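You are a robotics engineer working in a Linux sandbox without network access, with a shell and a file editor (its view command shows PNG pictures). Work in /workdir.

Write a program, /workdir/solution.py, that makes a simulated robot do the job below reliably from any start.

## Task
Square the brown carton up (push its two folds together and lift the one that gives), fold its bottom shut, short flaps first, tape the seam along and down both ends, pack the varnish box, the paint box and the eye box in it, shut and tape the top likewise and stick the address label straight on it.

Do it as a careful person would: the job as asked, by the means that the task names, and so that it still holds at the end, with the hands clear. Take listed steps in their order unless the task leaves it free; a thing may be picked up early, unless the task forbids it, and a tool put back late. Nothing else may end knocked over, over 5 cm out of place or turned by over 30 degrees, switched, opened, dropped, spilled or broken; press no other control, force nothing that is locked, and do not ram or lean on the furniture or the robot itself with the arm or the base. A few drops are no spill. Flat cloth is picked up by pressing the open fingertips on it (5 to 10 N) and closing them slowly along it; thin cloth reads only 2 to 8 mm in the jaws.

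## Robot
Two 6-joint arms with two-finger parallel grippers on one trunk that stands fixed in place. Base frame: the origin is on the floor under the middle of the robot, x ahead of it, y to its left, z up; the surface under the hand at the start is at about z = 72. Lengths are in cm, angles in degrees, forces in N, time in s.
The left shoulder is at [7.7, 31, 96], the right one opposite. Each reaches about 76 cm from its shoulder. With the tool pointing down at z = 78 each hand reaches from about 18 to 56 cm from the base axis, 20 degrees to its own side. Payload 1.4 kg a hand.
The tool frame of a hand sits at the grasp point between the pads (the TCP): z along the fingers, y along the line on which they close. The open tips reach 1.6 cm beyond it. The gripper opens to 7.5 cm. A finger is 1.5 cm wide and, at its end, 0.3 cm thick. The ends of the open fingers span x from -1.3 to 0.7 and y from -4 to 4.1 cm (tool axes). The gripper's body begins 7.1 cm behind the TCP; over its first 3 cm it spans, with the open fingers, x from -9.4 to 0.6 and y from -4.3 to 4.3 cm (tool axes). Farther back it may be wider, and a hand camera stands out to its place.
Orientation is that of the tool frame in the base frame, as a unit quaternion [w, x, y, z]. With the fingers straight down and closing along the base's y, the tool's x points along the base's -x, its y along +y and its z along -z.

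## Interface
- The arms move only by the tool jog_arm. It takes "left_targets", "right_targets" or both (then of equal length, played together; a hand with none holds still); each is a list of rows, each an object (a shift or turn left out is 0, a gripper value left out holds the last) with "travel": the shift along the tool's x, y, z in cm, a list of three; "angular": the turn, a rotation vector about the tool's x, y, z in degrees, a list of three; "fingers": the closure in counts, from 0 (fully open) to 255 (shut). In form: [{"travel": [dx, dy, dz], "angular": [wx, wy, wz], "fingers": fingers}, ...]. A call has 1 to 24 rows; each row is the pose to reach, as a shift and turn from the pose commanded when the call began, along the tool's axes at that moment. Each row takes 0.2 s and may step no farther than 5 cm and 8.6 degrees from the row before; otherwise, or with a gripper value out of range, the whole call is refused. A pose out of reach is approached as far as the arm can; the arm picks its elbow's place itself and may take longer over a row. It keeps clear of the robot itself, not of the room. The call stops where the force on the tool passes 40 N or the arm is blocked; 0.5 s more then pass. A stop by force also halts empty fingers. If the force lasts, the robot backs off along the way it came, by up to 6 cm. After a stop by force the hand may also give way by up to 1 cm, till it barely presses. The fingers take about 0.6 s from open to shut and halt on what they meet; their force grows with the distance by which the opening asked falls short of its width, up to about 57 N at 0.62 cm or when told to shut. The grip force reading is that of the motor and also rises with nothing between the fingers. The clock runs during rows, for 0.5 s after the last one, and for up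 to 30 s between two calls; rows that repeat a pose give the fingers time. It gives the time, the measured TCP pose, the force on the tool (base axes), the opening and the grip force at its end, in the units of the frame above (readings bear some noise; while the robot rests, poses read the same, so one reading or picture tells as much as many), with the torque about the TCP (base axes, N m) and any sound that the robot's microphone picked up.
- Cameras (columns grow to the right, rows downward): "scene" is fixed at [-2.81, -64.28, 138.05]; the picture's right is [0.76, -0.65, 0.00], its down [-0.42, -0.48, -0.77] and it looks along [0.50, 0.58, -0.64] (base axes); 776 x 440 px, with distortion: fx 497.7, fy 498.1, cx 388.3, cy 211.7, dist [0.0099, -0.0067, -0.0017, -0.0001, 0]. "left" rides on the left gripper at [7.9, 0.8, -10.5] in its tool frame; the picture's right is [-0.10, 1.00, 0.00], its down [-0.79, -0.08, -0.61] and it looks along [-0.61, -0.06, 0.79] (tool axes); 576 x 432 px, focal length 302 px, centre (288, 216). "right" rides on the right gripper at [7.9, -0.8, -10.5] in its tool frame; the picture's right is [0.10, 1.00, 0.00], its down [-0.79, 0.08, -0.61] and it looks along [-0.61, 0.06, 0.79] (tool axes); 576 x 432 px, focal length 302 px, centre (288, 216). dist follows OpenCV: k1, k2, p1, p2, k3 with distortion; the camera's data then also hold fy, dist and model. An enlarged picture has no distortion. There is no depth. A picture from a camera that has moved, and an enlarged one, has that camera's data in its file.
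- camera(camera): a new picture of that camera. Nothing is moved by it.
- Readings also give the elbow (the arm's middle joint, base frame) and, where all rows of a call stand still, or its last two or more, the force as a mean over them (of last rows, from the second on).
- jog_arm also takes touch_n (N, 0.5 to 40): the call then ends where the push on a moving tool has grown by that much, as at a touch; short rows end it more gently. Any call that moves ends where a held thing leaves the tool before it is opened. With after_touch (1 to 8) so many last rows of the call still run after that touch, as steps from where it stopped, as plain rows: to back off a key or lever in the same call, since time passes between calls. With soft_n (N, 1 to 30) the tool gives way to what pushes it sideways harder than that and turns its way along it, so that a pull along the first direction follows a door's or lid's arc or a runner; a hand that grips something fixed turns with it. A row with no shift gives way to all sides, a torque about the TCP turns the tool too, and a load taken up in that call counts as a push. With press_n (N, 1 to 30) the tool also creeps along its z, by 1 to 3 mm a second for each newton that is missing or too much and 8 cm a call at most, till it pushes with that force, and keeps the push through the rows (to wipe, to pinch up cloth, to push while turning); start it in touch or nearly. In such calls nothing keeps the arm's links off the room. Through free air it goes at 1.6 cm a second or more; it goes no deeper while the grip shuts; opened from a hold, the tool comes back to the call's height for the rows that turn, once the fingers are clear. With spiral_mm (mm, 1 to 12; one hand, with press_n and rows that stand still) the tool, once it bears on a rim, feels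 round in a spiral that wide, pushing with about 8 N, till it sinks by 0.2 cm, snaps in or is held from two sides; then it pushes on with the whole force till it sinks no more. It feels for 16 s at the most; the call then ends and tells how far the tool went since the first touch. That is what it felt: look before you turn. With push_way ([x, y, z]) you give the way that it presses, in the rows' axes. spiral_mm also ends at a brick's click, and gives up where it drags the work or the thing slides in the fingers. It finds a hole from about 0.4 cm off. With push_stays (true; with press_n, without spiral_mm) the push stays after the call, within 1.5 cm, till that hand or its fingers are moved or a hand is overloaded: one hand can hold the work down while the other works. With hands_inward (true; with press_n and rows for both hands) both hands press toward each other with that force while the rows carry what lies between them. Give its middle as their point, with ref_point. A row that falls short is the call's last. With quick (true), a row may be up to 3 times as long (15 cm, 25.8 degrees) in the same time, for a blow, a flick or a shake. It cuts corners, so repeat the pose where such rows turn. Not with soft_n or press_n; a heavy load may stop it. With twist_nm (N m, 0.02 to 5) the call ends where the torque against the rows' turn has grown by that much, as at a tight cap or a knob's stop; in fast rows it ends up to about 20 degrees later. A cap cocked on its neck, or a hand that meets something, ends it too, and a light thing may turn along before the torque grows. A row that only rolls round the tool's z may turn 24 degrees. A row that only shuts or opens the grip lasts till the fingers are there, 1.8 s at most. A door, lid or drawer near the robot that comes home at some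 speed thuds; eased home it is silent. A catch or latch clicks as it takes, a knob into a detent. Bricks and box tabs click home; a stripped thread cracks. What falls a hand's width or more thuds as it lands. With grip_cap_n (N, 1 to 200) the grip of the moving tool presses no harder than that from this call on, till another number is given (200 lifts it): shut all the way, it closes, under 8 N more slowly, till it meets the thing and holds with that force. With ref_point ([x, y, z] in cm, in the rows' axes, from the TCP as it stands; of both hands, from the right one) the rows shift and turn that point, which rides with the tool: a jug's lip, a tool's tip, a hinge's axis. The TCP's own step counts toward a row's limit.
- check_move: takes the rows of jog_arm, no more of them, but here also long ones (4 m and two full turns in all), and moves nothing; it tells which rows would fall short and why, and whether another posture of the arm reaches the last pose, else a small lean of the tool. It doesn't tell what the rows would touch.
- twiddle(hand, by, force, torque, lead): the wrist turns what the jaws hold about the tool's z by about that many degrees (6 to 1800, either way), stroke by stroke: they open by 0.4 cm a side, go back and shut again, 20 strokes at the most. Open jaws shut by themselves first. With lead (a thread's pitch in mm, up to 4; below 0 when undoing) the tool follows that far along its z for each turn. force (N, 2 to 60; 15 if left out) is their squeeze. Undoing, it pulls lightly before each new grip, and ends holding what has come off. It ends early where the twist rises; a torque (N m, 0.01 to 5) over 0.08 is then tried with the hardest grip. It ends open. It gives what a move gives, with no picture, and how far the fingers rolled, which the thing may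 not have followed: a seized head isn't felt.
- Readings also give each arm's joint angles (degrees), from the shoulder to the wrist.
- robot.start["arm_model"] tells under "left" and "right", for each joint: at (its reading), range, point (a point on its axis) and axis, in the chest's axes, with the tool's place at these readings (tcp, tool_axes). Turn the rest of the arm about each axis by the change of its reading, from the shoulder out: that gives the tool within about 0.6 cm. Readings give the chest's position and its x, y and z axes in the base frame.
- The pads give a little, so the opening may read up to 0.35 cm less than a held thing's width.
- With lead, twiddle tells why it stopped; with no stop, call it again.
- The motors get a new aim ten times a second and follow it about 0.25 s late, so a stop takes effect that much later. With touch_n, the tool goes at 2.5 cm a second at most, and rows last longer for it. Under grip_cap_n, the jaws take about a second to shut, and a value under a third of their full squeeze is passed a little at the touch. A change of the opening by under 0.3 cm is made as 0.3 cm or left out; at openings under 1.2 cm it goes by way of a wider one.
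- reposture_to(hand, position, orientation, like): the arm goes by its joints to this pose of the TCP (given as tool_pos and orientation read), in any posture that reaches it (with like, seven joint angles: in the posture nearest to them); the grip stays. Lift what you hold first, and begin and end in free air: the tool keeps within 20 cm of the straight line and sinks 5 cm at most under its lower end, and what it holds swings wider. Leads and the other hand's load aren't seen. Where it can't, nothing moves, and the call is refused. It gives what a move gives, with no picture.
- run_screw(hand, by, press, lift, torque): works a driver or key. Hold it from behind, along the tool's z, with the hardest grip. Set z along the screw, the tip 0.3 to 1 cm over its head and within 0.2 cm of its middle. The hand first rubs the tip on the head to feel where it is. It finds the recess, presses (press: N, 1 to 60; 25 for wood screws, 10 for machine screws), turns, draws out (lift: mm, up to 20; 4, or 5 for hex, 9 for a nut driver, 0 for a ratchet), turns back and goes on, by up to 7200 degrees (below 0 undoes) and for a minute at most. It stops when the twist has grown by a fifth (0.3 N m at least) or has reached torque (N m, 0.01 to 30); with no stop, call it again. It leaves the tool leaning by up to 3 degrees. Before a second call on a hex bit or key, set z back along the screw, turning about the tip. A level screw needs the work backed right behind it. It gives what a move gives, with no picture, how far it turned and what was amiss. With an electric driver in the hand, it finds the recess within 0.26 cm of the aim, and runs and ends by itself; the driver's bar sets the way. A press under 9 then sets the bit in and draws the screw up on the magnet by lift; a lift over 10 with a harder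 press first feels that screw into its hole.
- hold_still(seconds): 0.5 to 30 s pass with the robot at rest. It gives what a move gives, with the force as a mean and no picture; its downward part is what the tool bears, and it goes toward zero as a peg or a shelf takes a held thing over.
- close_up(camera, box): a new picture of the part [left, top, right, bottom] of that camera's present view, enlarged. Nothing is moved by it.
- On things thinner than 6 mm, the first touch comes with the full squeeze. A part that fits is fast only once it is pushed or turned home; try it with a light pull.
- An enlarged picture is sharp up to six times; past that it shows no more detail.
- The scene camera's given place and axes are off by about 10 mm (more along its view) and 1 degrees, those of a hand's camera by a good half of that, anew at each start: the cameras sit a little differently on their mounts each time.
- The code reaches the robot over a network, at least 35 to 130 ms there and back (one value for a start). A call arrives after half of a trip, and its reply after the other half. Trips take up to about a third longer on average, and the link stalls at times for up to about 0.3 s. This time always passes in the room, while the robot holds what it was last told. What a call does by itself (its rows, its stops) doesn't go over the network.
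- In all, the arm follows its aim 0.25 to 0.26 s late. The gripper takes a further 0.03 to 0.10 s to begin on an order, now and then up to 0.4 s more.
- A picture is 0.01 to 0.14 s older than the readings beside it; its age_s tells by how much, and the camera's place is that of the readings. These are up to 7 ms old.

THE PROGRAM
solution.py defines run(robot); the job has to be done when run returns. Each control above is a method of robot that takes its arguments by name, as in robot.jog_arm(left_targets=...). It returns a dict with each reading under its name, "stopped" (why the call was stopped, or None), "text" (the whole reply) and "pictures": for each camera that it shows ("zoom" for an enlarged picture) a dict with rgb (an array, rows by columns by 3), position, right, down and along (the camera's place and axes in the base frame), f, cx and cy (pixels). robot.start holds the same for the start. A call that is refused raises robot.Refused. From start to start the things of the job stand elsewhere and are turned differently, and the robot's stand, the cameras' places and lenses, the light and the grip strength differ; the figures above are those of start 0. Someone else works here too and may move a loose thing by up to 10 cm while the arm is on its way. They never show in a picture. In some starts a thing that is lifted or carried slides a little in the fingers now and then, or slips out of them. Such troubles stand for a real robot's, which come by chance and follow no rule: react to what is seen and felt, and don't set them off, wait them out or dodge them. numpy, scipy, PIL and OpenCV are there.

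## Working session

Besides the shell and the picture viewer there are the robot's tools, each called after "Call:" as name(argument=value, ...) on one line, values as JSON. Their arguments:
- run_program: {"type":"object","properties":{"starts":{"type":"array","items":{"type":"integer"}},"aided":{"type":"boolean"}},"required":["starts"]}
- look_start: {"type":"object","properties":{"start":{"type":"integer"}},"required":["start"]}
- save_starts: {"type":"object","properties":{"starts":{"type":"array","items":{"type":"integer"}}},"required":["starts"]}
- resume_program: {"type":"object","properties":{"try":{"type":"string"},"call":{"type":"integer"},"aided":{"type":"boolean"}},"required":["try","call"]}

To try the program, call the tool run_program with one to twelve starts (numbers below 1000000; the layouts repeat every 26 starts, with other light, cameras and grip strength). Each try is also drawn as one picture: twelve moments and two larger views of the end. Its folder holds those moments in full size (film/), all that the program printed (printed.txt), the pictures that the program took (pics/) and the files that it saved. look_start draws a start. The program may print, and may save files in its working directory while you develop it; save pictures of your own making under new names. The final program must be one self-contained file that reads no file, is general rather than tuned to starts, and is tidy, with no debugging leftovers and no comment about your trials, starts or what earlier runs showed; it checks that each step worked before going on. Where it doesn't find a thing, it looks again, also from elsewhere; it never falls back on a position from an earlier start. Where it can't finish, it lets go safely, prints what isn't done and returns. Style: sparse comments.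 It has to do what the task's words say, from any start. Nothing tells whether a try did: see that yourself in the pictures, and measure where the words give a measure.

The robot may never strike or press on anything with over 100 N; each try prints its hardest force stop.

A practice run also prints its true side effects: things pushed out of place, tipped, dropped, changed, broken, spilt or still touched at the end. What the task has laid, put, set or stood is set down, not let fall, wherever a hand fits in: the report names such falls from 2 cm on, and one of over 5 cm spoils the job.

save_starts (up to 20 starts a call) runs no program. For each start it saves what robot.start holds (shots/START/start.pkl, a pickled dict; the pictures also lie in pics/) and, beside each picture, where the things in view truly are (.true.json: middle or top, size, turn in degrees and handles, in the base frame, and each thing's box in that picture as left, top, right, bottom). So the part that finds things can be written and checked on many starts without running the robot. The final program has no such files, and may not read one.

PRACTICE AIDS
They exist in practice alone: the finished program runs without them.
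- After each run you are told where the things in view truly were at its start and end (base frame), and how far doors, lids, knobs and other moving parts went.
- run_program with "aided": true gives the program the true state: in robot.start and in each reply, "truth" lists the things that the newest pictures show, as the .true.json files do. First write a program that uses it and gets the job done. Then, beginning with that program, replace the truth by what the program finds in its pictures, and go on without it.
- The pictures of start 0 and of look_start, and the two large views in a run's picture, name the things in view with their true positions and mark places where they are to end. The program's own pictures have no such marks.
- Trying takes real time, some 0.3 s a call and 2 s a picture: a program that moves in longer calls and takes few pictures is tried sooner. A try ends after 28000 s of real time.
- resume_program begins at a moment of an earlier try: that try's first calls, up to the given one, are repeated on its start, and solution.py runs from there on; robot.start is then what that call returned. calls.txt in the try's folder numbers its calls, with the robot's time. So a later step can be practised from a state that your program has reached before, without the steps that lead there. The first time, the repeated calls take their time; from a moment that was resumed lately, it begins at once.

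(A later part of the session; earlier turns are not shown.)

```bash
cd /workdir; d=$(ls -d runs/08* | tail -1); cat $d/out.txt
```

```text
== x call 651 t 1188.3
off (np.float64(0.863461795225439), np.float64(2.766437084508873)) [-0.31 -0.84 -0.44]
down [ 5.47  4.7  -0.23] [5.6 4.  0.3] [  0.54  -0.64 -15.26] 0.0 None
    692 down (46.5 -18.9 z77.2) yaw 42.0 skew -0.3 up 1.00 Bl=90 Tb=90 Tf=90 Tl=90
roll+30 [-0.69 -0.58 -0.44] 28.479835894741655 5.397349262237549
roll+30 [5.54 4.53 2.16] [5.6 4.  3.5] [0.34 1.73 0.4 ] 0.0 36.9
    696 roll+30 (46.5 -18.9 z77.2) yaw 42.2 skew -0.3 up 1.00 Tb=90 Tf=90 Tl=90
roll-30 [ 0.16 -0.89 -0.44] 20.937212009424513 4.5241292953491214
roll-30 [5.75 4.64 2.43] [5.6 4.  3.5] [-0.1   0.46 -0.93] 0.0 37.3
    701 roll-30 (46.5 -18.8 z77.2) yaw 42.4 skew -0.3 up 1.00 Tb=90 Tf=90 Tl=90
steep [-0.22 -0.59 -0.78] -15.529877179870596 5.4
HALT Halt('the left hand cannot reach its work') [('step', 2293), ('line', 463), ('follow', 431), ('command', 396)]
```

```bash
cd /workdir && wc -l src/*.py
```

```text
   187 src/a_kin.py
   140 src/b_plan.py
   172 src/c_rig.py
   152 src/d_sight.py
   359 src/e_fit.py
   142 src/f_world.py
   190 src/g_move.py
   237 src/h_fold.py
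   198 src/i_tape.py
    76 src/j_pack.py
   137 src/k_label.py
    64 src/l_job.py
  2054 total
```

```bash
cd /workdir && cat src/i_tape.py
```

```text
# ------------------------------------------------------------------ taping

ROLLER = vec(14.1, -5, 2.9)
LEG = 6.0  # how far down an end wall the roller goes
STEADYING = 11  # N; a fingertip that presses much harder digs into the card


def upright(y, z, slope):
    """The gun in the frame of the carton's rim: its roller's middle at (y, z), its handle rising ahead at the slope."""
    return tip_at(vec(0, y, z), axes(-X, vec(0, -cos(slope), -sin(slope))), ROLLER)


def handle_grips(tilt, way, along):
    return side_grips(tilt, way, vec(along, -1.7, 2.5))


STROKE = np.array([upright(*p) for p in ((-14.5, 1, 95), (-14.5, -LEG, 95), (-2, 1.5, 95), (3, 1.5, 77), (7, 1.5, 62), (9.2, 1.5, 60), (12.8, 1.2, 44),
                                         (12.2, -LEG, 44), (12.4, -LEG, 64), (17, 3, 64))])
USUAL_GRIP = handle_grips(25, 1, -7)


class Taper(Folder):
    def stroke_grips(self):
        tilt, along = grid(np.arange(15, 31, 2.5), np.arange(-9, -5.9))
        return handle_grips(tilt, 1, along), ((tilt - 24) / 8) ** 2 + ((along + 6.5) / 2) ** 2

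    def move_gun(self, goals, goal_cost):
        tilt, way, along = grid(np.arange(-30, 31, 10), (-1, 1), (-9, -7))
        usable = (way > 0) | (tilt < 5)
        self.shift('right', self.gun, handle_grips(tilt, way, along)[usable], ((tilt / 30) ** 2 + (along / 7) ** 2)[usable], goals, goal_cost)

    def ready_gun(self):
        """Lay the gun where it can be taken with the grip for taping, if it does not lie so."""
        strained = lambda frames: self.awkward('right', self.gun, frames, handle_grips(vec(20, 25), 1, -7))
        for _ in range(3):
            if strained(self.gun.at[None])[0] < 5:
                return
            goals = flat(*grid(np.arange(self.edge + 12, 56, 2), np.arange(-62, -45, 2), np.arange(0, 91, 6)))
            d, a = apart(goals, self.gun.at)
            self.move_gun(goals, (d / 10) ** 2 + (a / 40) ** 2 + 4 * strained(goals))

    def sense_grip(self):
        """See along the seam how the gun has turned and slid in the fingers."""
        arm, gun = self.right, self.gun
        self.go('left', self.gaze('left', apply(arm.at @ inv(arm.grip), (7, -2, 2.9)), self.obstacles() + self.other('left'), 25, 36, self.carton.yaw + 90), 7.5)
        arm.load = []
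        frames = lambda P: arm.at @ pose(vec(P[:, 0], 0, P[:, 1]), rot(Y, P[:, 2])) @ inv(arm.grip)
        views = [self.picture(c) for c in ('left', 'scene')]
        found = gun.match(views, frames, (0, 0, 0), (0.6, 0.6, 5), 0.4)
        arm.take(gun, inv(gun.at) @ arm.at if found else arm.grip)
        arm.point, gun.at = apply(inv(arm.grip), ROLLER), None
        self.glance(views)

    def hold_shut(self):
        """Press both long flaps down with the left fingers, near the left end."""
        c = self.carton
        lean, way, roll = grid(np.arange(20, 61, 5), np.arange(-10, 11, 10), (90, 270))
        Rs = rot(Z, way) @ rot(X, -lean) @ DOWN @ rot(Z, roll)
        between = FLAP * (sin(c.near) - sin(c.far)) / 2
        paths = np.stack([c.rim @ tip_at(vec(x, 6.5, z), Rs) for x, z in ((between, 9), (between, 4.5), (0, 0.4))], 1)
        above, on, down = paths[self.choose('left', paths, ((lean - 45) / 10) ** 2 + (way / 8) ** 2, 7.5, self.clutter(), c.blocks(()))]
        self.left.point = TIP
        self.go('left', above, 7.5)
        self.line({'left': on}, {'left': -3 * Z}, step=0.8)
        self.line({'left': down}, {'left': -12 * Z}, step=0.8, rest=2)
        self.line({'left': down}, {'left': -7 * Z}, gaps={'left': 3.2}, rest=3, grip_cap_n=200)
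        self.line({'left': down}, {'left': -15 * Z}, rest=1)
        self.carton = c.closed

    def plan_steadying(self):
        """Poses above and on the far flap, beside the tape's lane."""
        Rs = leanings(np.arange(16, 73, 8), 20, 30)
        i, y = grid(np.arange(len(Rs)), (-5, -2, 1, 4, 7))
        paths = np.stack([tip_at(apply(self.carton.rim, vec(5.6, y, z)), Rs[i], END) for z in (4, 0.3)], 1)
        heel = (FLANK @ np.swapaxes(Rs, 1, 2))[..., 2].min(1)
        cost = (3 * np.maximum(1 - heel, 0)) ** 2 + 2 * Rs[:, 2, 2] + 2
        arm, stroke = self.right, self.carton.rim @ STROKE[2:] @ self.right.grip
        avoid = swept('right', stroke, arm.gap, arm.load) + [(T, half, radius + 4) for T, half, radius in swept('right', stroke[3:], arm.gap)]
        return paths[self.choose('left', paths, cost[i] + (y / 6) ** 2, 0, self.clutter() + avoid, self.carton.blocks(), 1.5)]

    def stroke(self):
        """Roll the tape up the right end, along the seam and down the left end, and cut it there."""
        arm, rim = self.right, self.carton.rim
        Q, trim = rim[:3, :3], np.zeros(3)

        def roll(y, z, slope, along=0.0, up=0.0, free=(1, 1, 1), step=0.6, rest=0):
            if not self.line({'right': shifted(rim @ upright(y, z, slope) @ arm.grip, Q @ trim)}, {'right': Q @ vec(0, along, up)}, step, 4, rest):
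                raise Halt('the tape gun was stopped')
            miss = vec(0, y, z) - apply(inv(rim), arm.tip)
            trim[:] = np.clip(trim + 0.7 * vec(*free) * miss, -4, 4)
            G['mem'].setdefault('roll', []).append((y, z, *miss, *trim))
            return miss

        on_wall, on_top = (1, 0, 1), (1, 1, 0)
        above, down = self.plan_steadying()
        roll(-14.5, -LEG, 95, step=1.5)
        roll(-13.2, -LEG, 95, rest=1)
        roll(-12.2, -LEG, 95, 5.5, free=on_wall, rest=1)
        for z in (-LEG, -3.3, -0.8):
            roll(-12.2, z, 95, 5.5, 0.5, on_wall)
        roll(-12.2, 0, 95, 1, free=X)
        roll(-11.8, 1.8, 95, 0.5, free=on_wall)
        roll(-9.6, 1.8, 95, 0.5, -1, on_top)
        for y in (-9.2, -7, -4.5, -2):
            roll(y, 1.5, 95, 0.8, -8, on_top)
        self.line({'left': shifted(self.left.aim, Q @ vec(0, 2, 3))}, step=1.2)
        self.left.point = END
        self.travel('left', above, self.obstacles(), 0)
        self.line({'left': down}, {'left': -STEADYING * Z}, step=1)
        for y, slope in ((0.5, 86), (3, 77), (5.2, 68), (7, 62), (8.3, 60), (9.2, 60)):
            roll(y, 1.5, slope, 0.8, -8, on_top)
        roll(9.2, 1.5, 60, 0, -1, on_top)
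        for depth in (-1.2, -2.3, -3.2):
            roll(10.5, 2, 44)
            for out in (0, 1.2, 2.4, 3.6):
                roll(12.8 + out, 1.2, 44)
                if roll(12.6 + out, depth, 44, free=on_top, rest=1)[2] > -1.3:
                    break
            else:
                raise Halt('the roller does not get over the end')
            before = trim.copy()
            self.line({'left': down}, {'left': Q @ vec(0, 3, -STEADYING)})
            if all(roll(12.2 + out, z, 44, -push, -0.5 * (z < depth), on_wall)[1] < 3 for z, push in ((depth, 2.5), (depth, 5.5), (-3.7, 5.5), (-LEG, 5.5))):
                break
            trim[:] = before
            self.line({'left': down}, {'left': -STEADYING * Z})
        else:
            raise Halt('the roller does not stay on the end')
        roll(12.4 + out, -LEG + 0.5, 64, -4, free=on_wall)
        self.line({'left': down}, {'left': -STEADYING * Z})
        roll(16 + out, -LEG + 1, 64)
        roll(17 + out, 3, 64, step=1.5)
        self.line({'left': above}, step=1.2)

    def lay_tape(self):
        self.ready_gun()
        grips, cost = self.stroke_grips()
        self.park('left')
        self.pick('right', self.gun, grips, cost, self.carton.rim @ STROKE @ grips[:, None])
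        self.travel('right', self.carton.rim @ STROKE[0] @ self.right.grip, self.obstacles(), pace=0.6)
        self.sense_grip()
        self.hold_shut()
        self.stroke()
        self.park('left')
        self.put('right', self.gun.taken_from)

    def bare_spots(self):
        """The spots along the seam and down both ends that show no tape."""
        views = []
        for h in HANDS:
            self.park(OTHER[h])
            self.go(h, self.gaze(h, apply(self.carton.rim, 8 * SIDE[h] * Y), self.obstacles(), 45, 28, self.carton.yaw + 90 * SIDE[h]), 7.5)
            views.append(self.picture(h))
        return LANE[self.carton.tape_shown(views) < TAPED]

    def move_to(self, place, zone=()):
        """Bring the carton to one of its places, and clear the way for that."""
        if norm(vec(*apart(self.carton.at, flat(**place))) / (3, 7)) > 1:
            self.clear([block(blend(self.carton.at, flat(**place), t), (20, 34, 20)) for t in (0, 0.5, 1)] + list(zone))
            self.carry(replace(self.carton, **place))
            self.look(*HINGES)

    def tape(self):
        rim = inv(self.carton.at) @ self.carton.rim
        keys, load = rim @ STROKE @ USUAL_GRIP, carried(GUN_RODS, USUAL_GRIP)
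        x, y, yaw = grid(np.arange(max(38.0, self.edge + 10), 51), np.arange(-24.0, -9), np.arange(35.0, 51, 2))
        off_seam = apply(inv(flat(x, y, yaw)), SHOULDER['left'])[:, 0]
        cost = ((x - 46) / 3) ** 2 + ((y + 19) / 4) ** 2 + ((yaw - 43) / 6) ** 2 + np.maximum(3.5 - off_seam, 0) ** 2
        place = self.station(x, y, yaw, cost, 16, dict(right=keys), load)
        print('  tape place', *place.values())
        self.move_to(place, swept('right', flat(**place) @ keys, 2, load))
        self.lay_tape()

    def seal(self):
        """Shut and tape the upper flaps, again if any of the seam shows bare."""
        for turn in range(4):
            if self.carton != self.carton.closed:
                self.shut(self.fold_place)
            else:
                self.move_to(self.fold_place)
                if len(self.bare_spots()) == 0:
                    return
            if turn < 3:
                self.tape()
                self.look(*HINGES)
        raise Halt('the tape does not cover the seam')

    def return_gun(self):
        home = self.gun.home
        for _ in range(3):
            if home is None or norm(vec(*apart(self.gun.at, home)) / (2.5, 12)) < 1:
                return
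            dx, dy, turn = grid((-1, 0, 1), (-1, 0, 1), (-6, 0, 6))
            self.move_gun(home @ flat(dx, dy, turn, 0), norm(vec(dx, dy, turn / 6)))
            self.still_there('right', self.gun)
        raise Halt('the tape gun is not back in its place')
```

```bash
cd /workdir && cat src/c_rig.py src/g_move.py
```

```text
# ------------------------------------------------------------------ motion

STIFFNESS = np.radians(vec(80, 80, 80, 10, 10, 10))
NO_FORCE = np.zeros(3)


def carried(rods, grip):
    return [(*apply(inv(grip), [a, b]), r) for a, b, r in rods]


class Arm:
    """One arm. Its soft joints are commanded ahead by their friction and by the load they are to bear."""

    def __init__(self, hand, reading):
        self.hand = hand
        self.empty()
        self.read(reading)
        self.restart()

    def empty(self):
        self.held, self.load, self.weight = None, [], 0.0
        self.point = self.weight_at = TIP

    def take(self, thing, grip):
        """Note that the hand holds a thing, with this pose in the thing's frame."""
        self.held, self.grip, self.weight = thing, grip, thing.weight
        self.load = carried(thing.rods, grip)
        self.weight_at = (self.load[0][0] + self.load[0][1]) / 2

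    def check_hold(self):
        thing = self.held
        if thing and self.gap < thing.width - 0.9:
            self.empty()
            raise Halt(f'the {thing.name} has slipped out of the fingers')

    def read(self, reading):
        h = self.hand
        self.reported = pose(reading[h + '_tool_pos'], Rotation.from_quat(reading[h + '_orientation'], scalar_first=True).as_matrix())
        self.angles = ideal_inverse(h, self.reported)[0]
        self.gap = reading[h + '_finger_gap']

    def restart(self, trailing=False):
        """Go on from where the arm is. After a stop, its command lies there too; after falling short, a little ahead."""
        self.q, self.sent = self.angles, self.angles + (self.lead(self.angles) if trailing else 0)
        self.force, self.drag = NO_FORCE, np.zeros(6)

    @property
    def at(self):
        return forward(self.hand, self.angles)

    @property
    def aim(self):
        return forward(self.hand, self.q)

    @property
    def tip(self):
        return apply(self.at, self.point)

    def lead(self, q):
        reach = norm((chain(self.hand, q)[1][4] - SHOULDER[self.hand])[:2])
        friction = vec(0.25, 0.02 * reach, 0.62, 0.5, 0.38, 0.36)
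        return friction * self.drag + vec(0, 0.05, -0.2, 0, 0, 0) + leverage(self.hand, q, self.weight_at) @ Z * self.weight / STIFFNESS

    def command(self, T, force):
        q, room = inverse(self.hand, T)
        if room < -1.5:
            raise Halt(f'the {self.hand} hand cannot reach its work')
        self.drag = np.clip(self.drag + (q - self.q) / 0.12, -1, 1)
        self.q, self.force = q, force
        q = np.clip(q + self.lead(q) + leverage(self.hand, q, self.point) @ force / STIFFNESS, LOW + 0.3, HIGH - 0.3)
        q[2] = max(q[2], 26)
        return q

    def felt(self):
        """The force that the work point exerts, from how far the joints are held back."""
        lag = self.sent - self.angles - self.lead(self.angles)
        return np.linalg.lstsq(leverage(self.hand, self.angles, self.point) / STIFFNESS[:, None], lag, rcond=None)[0]


class Rig:
    def __init__(self, robot):
        self.robot = robot
        ERRORS.update({h: (pose(), np.zeros(6)) for h in HANDS})
        self.arms = {h: Arm(h, robot.start) for h in HANDS}
        self.left, self.right = self.arms['left'], self.arms['right']
        self.edge, self.side = 20, 45

    def call(self, name, **args):
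        try:
            reply = getattr(self.robot, name)(**args)
        except self.robot.Refused as why:
            raise Halt(f'the robot refused: {why}') from why
        if 'left_tool_pos' in reply:
            for arm in self.arms.values():
                arm.read(reply)
        return reply

    def follow(self, paths, gaps=None, **options):
        """Play equally long lists of (pose, force), a row each. True if nothing stopped them."""
        rows = {h: [self.arms[h].sent] for h in paths}
        for steps in zip(*paths.values()):
            goal = {h: self.arms[h].command(*step) for h, step in zip(paths, steps)}
            spans = [apart(forward(h, rows[h][-1]), forward(h, goal[h])) for h in paths]
            parts = max(1, *(math.ceil(max(d / 4.3, a / 7.6)) for d, a in spans))
            for h in paths:
                rows[h] += list(np.linspace(rows[h][-1], goal[h], parts + 1)[1:])
        for first in range(1, len(next(iter(rows.values()))), 24):
            args = dict(options)
            for h in paths:
                arm, poses = self.arms[h], ideal_chain(h, np.array(rows[h][first - 1:first + 24]))[0]
                grip = {'fingers': int(round(255 * (1 - gaps[h] / 7.5)))} if gaps and h in gaps else {}
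                args[h + '_targets'] = [dict(travel=D[:3, 3].tolist(), angular=turn_vector(D[:3, :3]).tolist(), **grip)
                                        for D in inv(poses[0]) @ poses[1:]]
                arm.sent = rows[h][:first + 24][-1]
            reply = self.call('jog_arm', **args)
            stopped = reply['stopped'] or 'out of reach' in reply['text']
            if stopped:
                for h in HANDS if reply['stopped'] else paths:
                    self.arms[h].restart(not reply['stopped'])
            for arm in self.arms.values():
                arm.check_hold()
            if stopped:
                return False
        return True

    def line(self, goals, forces=None, step=2.5, turn=6.0, rest=0, **options):
        """Straight moves, with the forces ramped along them."""
        forces = forces or {}
        count = 1
        for h, T in goals.items():
            d, a = apart(self.arms[h].aim, T)
            count = max(count, math.ceil(max(d / step, a / turn, np.linalg.norm(forces.get(h, NO_FORCE) - self.arms[h].force) / 4)))
        ts = [(i + 1) / count for i in range(count)] + [1] * rest
        return self.follow({h: [(blend(self.arms[h].aim, T, t), self.arms[h].force * (1 - t) + forces.get(h, NO_FORCE) * t) for t in ts]
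                            for h, T in goals.items()}, **options)

    def other(self, hand):
        arm = self.arms[OTHER[hand]]
        return arm_blocks(arm.hand, arm.q, arm.gap, arm.load)

    def choose(self, hand, paths, cost, gap, avoid, work=(), margin=2.5):
        best, score = best_path({hand: paths}, cost, gap, avoid, work, self.arms[hand].load, margin)
        if score >= OUT_OF_REACH:
            raise Halt(f'the {hand} hand cannot reach its work')
        return best

    def travel(self, hand, T, avoid, gap=None, pace=1.0):
        """A move through free air. What the hand holds stays over the table."""
        arm = self.arms[hand]
        way, self.lack = route(hand, arm.q, inverse(hand, T)[0], max(arm.gap, gap or 0), [*avoid, *self.other(hand)], arm.load, self.edge + 5 if arm.held else -99)
        qs = np.concatenate([np.linspace(a, b, math.ceil(joint_steps(a, b) / pace) + 2)[1:] for a, b in zip(way, way[1:])])
        if not self.follow({hand: [(P, NO_FORCE) for P in [*forward(hand, qs[:-1]), T]]}, None if gap is None else {hand: gap}):
            raise Halt(f'the {hand} hand was stopped on its way')
        if self.resync(hand):
            self.line({hand: T})

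    def resync(self, hand):
        """In free air an arm rests near its aim. If it does not, its command is taken anew from where it is."""
        arm = self.arms[hand]
        astray = lambda: norm(vec(*apart(arm.aim, arm.at)) / (1.5, 3)) > 1
        if astray():
            self.call('hold_still', seconds=0.5)
        if not astray():
            return False
        arm.restart(True)
        return True

    def grip(self, hand, gap, rows=4, **options):
        arm = self.arms[hand]
        return self.follow({hand: [(arm.aim, arm.force)] * rows}, {hand: gap}, **options)


# ----------------------------------------------------------- moving things

END = vec(-0.3, 0, 1.6)


def side_grips(tilt, way, place):
    """Grips across a thing's y, the camera toward its +x or -x and raised by the tilt."""
    return pose(place, axes(vec(way * sin(tilt), 0, -cos(tilt)), vec(way, 0, 0)))


def tip_grips(hand, pitch, lean, roll):
    """Orientations in which the edge of the closed fingertips lies flat on an end wall."""
    return rot(Y, pitch - 90) @ rot(X, -SIDE[hand] * lean) @ DOWN @ rot(Z, roll)


TURN = 82  # the hands' share of a quarter turn; the table does the rest


def turn_keys(hand, pitch=24):
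    """A hand's poses at the ends of the quarter turns, for each first pitch."""
    return np.stack([tip_at(vec(0, y * SIDE[hand], z), tip_grips(hand, pitch + more, 41, 0), END)
                     for z, more in ((7.85, 0), (12.6, TURN), (11.6, 0), (6.3, TURN)) for y in (11, 14.5)], -3)


class Mover(World):
    def go(self, hand, T, gap=None, pace=1.0):
        """Travel, while the other hand is idle."""
        if clearance(hand, inverse(hand, T)[0], 7.5, self.other(hand), load=self.arms[hand].load) < 5:
            self.park(OTHER[hand])
        self.travel(hand, T, self.obstacles(), gap, pace)

    def still_there(self, hand, thing):
        """Check a thing's place from where the hand is. True if it lies about as expected."""
        expected, views = thing.at, [self.picture(hand), self.picture('scene')]
        if not thing.track(views) and not thing.find(views, self.ruled_out(thing)):
            self.search(thing)
            return False
        d, a = apart(expected, thing.at)
        return d < 2 and a < 12

    def awkward(self, hand, thing, frames, grips, grip_cost=0.0):
        """For each of these frames of a thing, the cost of taking it there by the easiest grip."""
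        q, cost = strain(hand, shifted((frames[:, None] @ grips)[:, :, None], vec(0, 0, (0, 7))))
        near = cost < OUT_OF_REACH
        if near.any():
            cost[near] += crowding(clearance(hand, q[near], thing.opening, self.obstacles(thing)).min(1), 2.5)
        return (cost + grip_cost).min(1)

    def pick(self, hand, thing, grips, cost, onward):
        """Lift a thing by the best of the grips, each of which has poses to reach later on. Gives its number."""
        arm, opening = self.arms[hand], thing.opening
        for _ in range(6):
            poses = (thing.at @ grips)[:, None]
            paths = np.concatenate([shifted(poses @ pose(-5 * Z), 2.5 * Z), poses, shifted(poses, 6 * Z), onward], 1)
            i = self.choose(hand, paths, cost, opening, self.clutter(thing), self.carton.blocks() if self.carton else ())
            arm.empty()
            self.go(hand, paths[i, 0], opening)
            if not self.still_there(hand, thing):
                continue
            T = thing.at @ grips[i]
            self.line({hand: shifted(T @ pose(-2 * Z), 2.3 * Z)})
            self.line({hand: T}, step=1.3, rest=1)
            if arm.tip[2] < apply(T, TIP)[2] + 1:
                self.grip(hand, 0, 6, grip_cap_n=thing.squeeze)
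                if abs(arm.gap - thing.width) < 0.7:
                    arm.take(thing, grips[i])
                    thing.at, thing.taken_from, thing.home = None, thing.at, thing.at if thing.home is None else thing.home
                    self.line({hand: shifted(T, 6 * Z)}, step=1.2)
                    return i
                self.grip(hand, opening)
            self.line({hand: shifted(T, 6 * Z)})
        raise Halt(f'the {thing.name} cannot be picked up')

    def release(self, hand, goal, rise=6.0):
        """Lower the held thing the last bit, let go and rise."""
        arm = self.arms[hand]
        thing, T = arm.held, goal @ arm.grip
        self.line({hand: T}, step=1.2)
        self.line({hand: T}, {hand: -(arm.weight + 2) * Z}, rest=2)
        T = shifted(T, max(arm.at[2, 3] - T[2, 3] - 0.3, 0) * Z)
        thing.at = flat(*goal[:2, 3], heading(goal[:3, 0]), goal[2, 3])
        arm.empty()
        self.line({hand: T}, gaps={hand: thing.width + 1.4}, rest=2)
        self.line({hand: shifted(T, rise * Z)}, step=1.5)

    def put(self, hand, goal):
        self.go(hand, shifted(goal @ self.arms[hand].grip, 5 * Z), pace=0.7)
        self.release(hand, goal)

    def shift(self, hand, thing, grips, cost, goals, goal_cost):
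        """Move a thing to the best of the goals."""
        gaps = thing.gaps(goals, self.obstacles(thing))
        goal_cost = goal_cost + np.maximum(4.5 - gaps, 0) ** 2 + OUT_OF_REACH * (gaps < 1)
        i, j = grid(np.arange(len(grips)), np.argsort(goal_cost)[:500])
        onward = (goals[j] @ grips[i])[:, None]
        k = self.pick(hand, thing, grips[i], cost[i] + goal_cost[j], np.concatenate([shifted(onward, 5 * Z), onward], 1))
        self.put(hand, goals[j[k]])

    def slide(self, thing, goal, spots):
        """Slide a thing over the table under the fingertips. Each hand presses on one of its spots, the earlier the better."""
        frames, Rs, paths, avoid = np.array([thing.at, goal]), leanings(np.arange(0, 41, 10)), {}, self.obstacles(thing)
        for h, points in spots.items():
            i, j = grid(np.arange(len(Rs)), np.arange(len(points)))
            down = frames @ tip_at(points[j], Rs[i], END)[:, None]
            options = np.concatenate([shifted(down[:, :1], 5 * Z), down, shifted(down[:, 1:], 5 * Z)], 1)
            paths[h] = options[self.choose(h, options, norm(Rs[i, :, 2] - unit(vec(0.3, -0.3 * SIDE[h], -1))) * 5 + np.abs(Rs[i, 1, 0]) + j, 0, avoid)]
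            self.arms[h].point, avoid = END, avoid + swept(h, paths[h][1:3])
        at = lambda k: {h: path[k] for h, path in paths.items()}
        self.bring(at(0), dict.fromkeys(paths, 0))
        self.line(at(1), dict.fromkeys(paths, -4 * Z), step=1.5, rest=1)
        pull = {h: -4 * Z + 2 * unit(apply(p[2], END) - apply(p[1], END) - 0.1 * Z) for h, p in paths.items()}
        for _ in range(3):
            self.line(at(2), pull, step=1, rest=1)
            pull = {h: pull[h] + 2 * (apply(paths[h][2], END) - self.arms[h].tip) * (1, 1, 0) for h in paths}
        self.line(at(2), dict.fromkeys(paths, -2 * Z))
        self.line(at(3), step=1.5)
        thing.at = goal

    def box_places(self):
        goals = flat(*grid(np.arange(self.edge + 5, 60, 2), np.arange(-4, self.side + 7, 2), np.arange(0, 360, 30)))
        return goals, np.maximum(goals[:, 1, 3] + 4 - self.side, 0) / 4

    def shift_box(self, box, goals, goal_cost):
        """Move a box with the left hand. One that lies too far away or too close to something is drawn out first."""
        tilt, way, along = grid(np.arange(-40, 31, 10), (-1, 1), np.linspace(-1, 1, 3) * (box.high[0] - 2))
        grips, grip_cost = side_grips(tilt, way, vec(along, 0, box.grip_height)), (tilt / 25) ** 2 + (along / 1.5) ** 2
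        moves = vec(*grid(np.arange(-10, 11, 2), np.arange(-10, 11, 2), [0]))
        for _ in range(2):
            ends = shifted(box.at, moves)
            gaps = np.array([box.gaps(shifted(box.at, t * moves), self.obstacles(box)) for t in (0, 0.3, 0.65, 1)])
            cost = self.awkward('left', box, ends, grips, grip_cost) + norm(moves) / 3 + 30 * np.maximum(np.minimum(gaps[0], 1.5) - gaps.min(0), 0)
            cost += (norm(moves) > 0) * (6 + 5 * np.maximum(self.edge + 5 - ends[:, 0, 3], 0))
            if not moves[cost.argmin()].any():
                break
            self.slide(box, ends[cost.argmin()], dict(left=vec(0, (0, -1, 1), box.high[2])))
        self.shift('left', box, grips, grip_cost, goals, goal_cost)

    def clear(self, zone):
        """Set the boxes that lie in the zone aside. Gives how many were moved."""
        for moved in range(6):
            blocking = [b for b in self.boxes if b.at is not None and b.gaps(b.at[None], zone)[0] < 0]
            if not blocking:
                return moved
            box = max(blocking, key=lambda b: b.gaps(b.at[None], self.obstacles(b))[0])
            goals, cost = self.box_places()
            d, a = apart(goals, box.at)
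            self.shift_box(box, goals, cost + (d / 15) ** 2 + (a / 120) ** 2 + OUT_OF_REACH * (box.gaps(goals, zone) < 1.5))
        raise Halt('the boxes stay in the way')

    def station(self, x, y, yaw, cost, depth, keys, load=()):
        """The cheapest of these places where the carton, so deep, has room and the hands reach the key poses."""
        frames, fixed = flat(x, y, yaw), self.clutter(self.flat, *self.boxes)
        gaps = Thing('space', (-depth / 2, -11, 0), (depth / 2, 11, 8)).gaps(frames, fixed)
        cost = cost + np.maximum(5.5 - gaps, 0) ** 2 + OUT_OF_REACH * (gaps < 1)
        i = best_path({h: frames[:, None] @ poses for h, poses in keys.items()}, cost, 0, fixed, load=load, margin=1.5)[0]
        return dict(x=x[i], y=y[i], yaw=yaw[i])

    def carry(self, goal, bias=0.0):
        """Move the carton between two fingertips. Between lying and standing, its near side is turned up. A bias skews it to the left."""
        start = self.carton
        turn = TURN * (start.lying != goal.lying)
        t = np.linspace(0, 1, 2 + int(max(turn / 2.5, abs(goal.yaw - start.yaw) / 3, norm(vec(goal.x - start.x, goal.y - start.y)) / 1.5)))
        outline = apply(inv(start.middle), start.outline)
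        tilts = spin(Y, turn * t - 90 * start.lying)
        heights = 1.15 + turn / 60 - apply(tilts[:, None], outline)[..., 2].min(1)
        frames = flat(*np.linspace((start.x, start.y, start.yaw), (goal.x, goal.y, goal.yaw), len(t)).T, TABLE + heights) @ tilts
        frames = np.concatenate([[start.middle], frames, [pose(goal.middle[:3, 3] - 0.2 * Z, frames[-1, :3, :3])]])
        balance = (start.lower - start.near) / 90 if turn else 1.8
        points = {h: apply(inv(start.middle) @ start.hinge(h), vec(-0.4, -bias, balance - 4.7)) for h in HANDS}
        grips = {}
        for h in HANDS:
            pitch, lean, roll = grid(np.arange(0, 120, 2), np.arange(29 if min(start.left, start.right) < 45 else 17, 56, 6), (0, 180))
            local = tip_at(points[h], start.middle[:3, :3].T @ start.at[:3, :3] @ tip_grips(h, pitch, lean, roll), END)[:, None]
            keys = frames[np.linspace(0, len(frames) - 1, 6).astype(int)]
            paths = np.concatenate([keys @ local, keys[[0, -1]] @ shifted(local, 3.5 * SIDE[h] * Y)], 1)
            self.arms[h].point = END
            grips[h] = local[self.choose(h, paths, ((lean - 41) / 6) ** 2, 0, self.clutter(), margin=1.5), 0]
        at = lambda M, out=0.0: {h: M @ shifted(grips[h], out * SIDE[h] * Y) for h in HANDS}
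        squeeze = lambda M, lift: {h: 7 * M[:3, :3] @ unit(points[OTHER[h]] - points[h]) + lift * Z for h in HANDS}
        self.bring(at(frames[0], 3.5), dict(left=0, right=0))
        self.glance()
        self.line(at(frames[0]), step=1)
        self.line(at(frames[0]), squeeze(frames[0], 0), rest=1)
        if self.follow({h: [(at(M)[h], squeeze(M, 0.6)[h]) for M in frames[1:-1]] for h in HANDS}):
            self.line(at(frames[-1]), squeeze(frames[-1], -0.8), step=0.8, rest=2)
        self.line(at(frames[-1]), rest=1)
        self.line(at(frames[-1], 3.5), step=1.2)
        self.carton = goal
```

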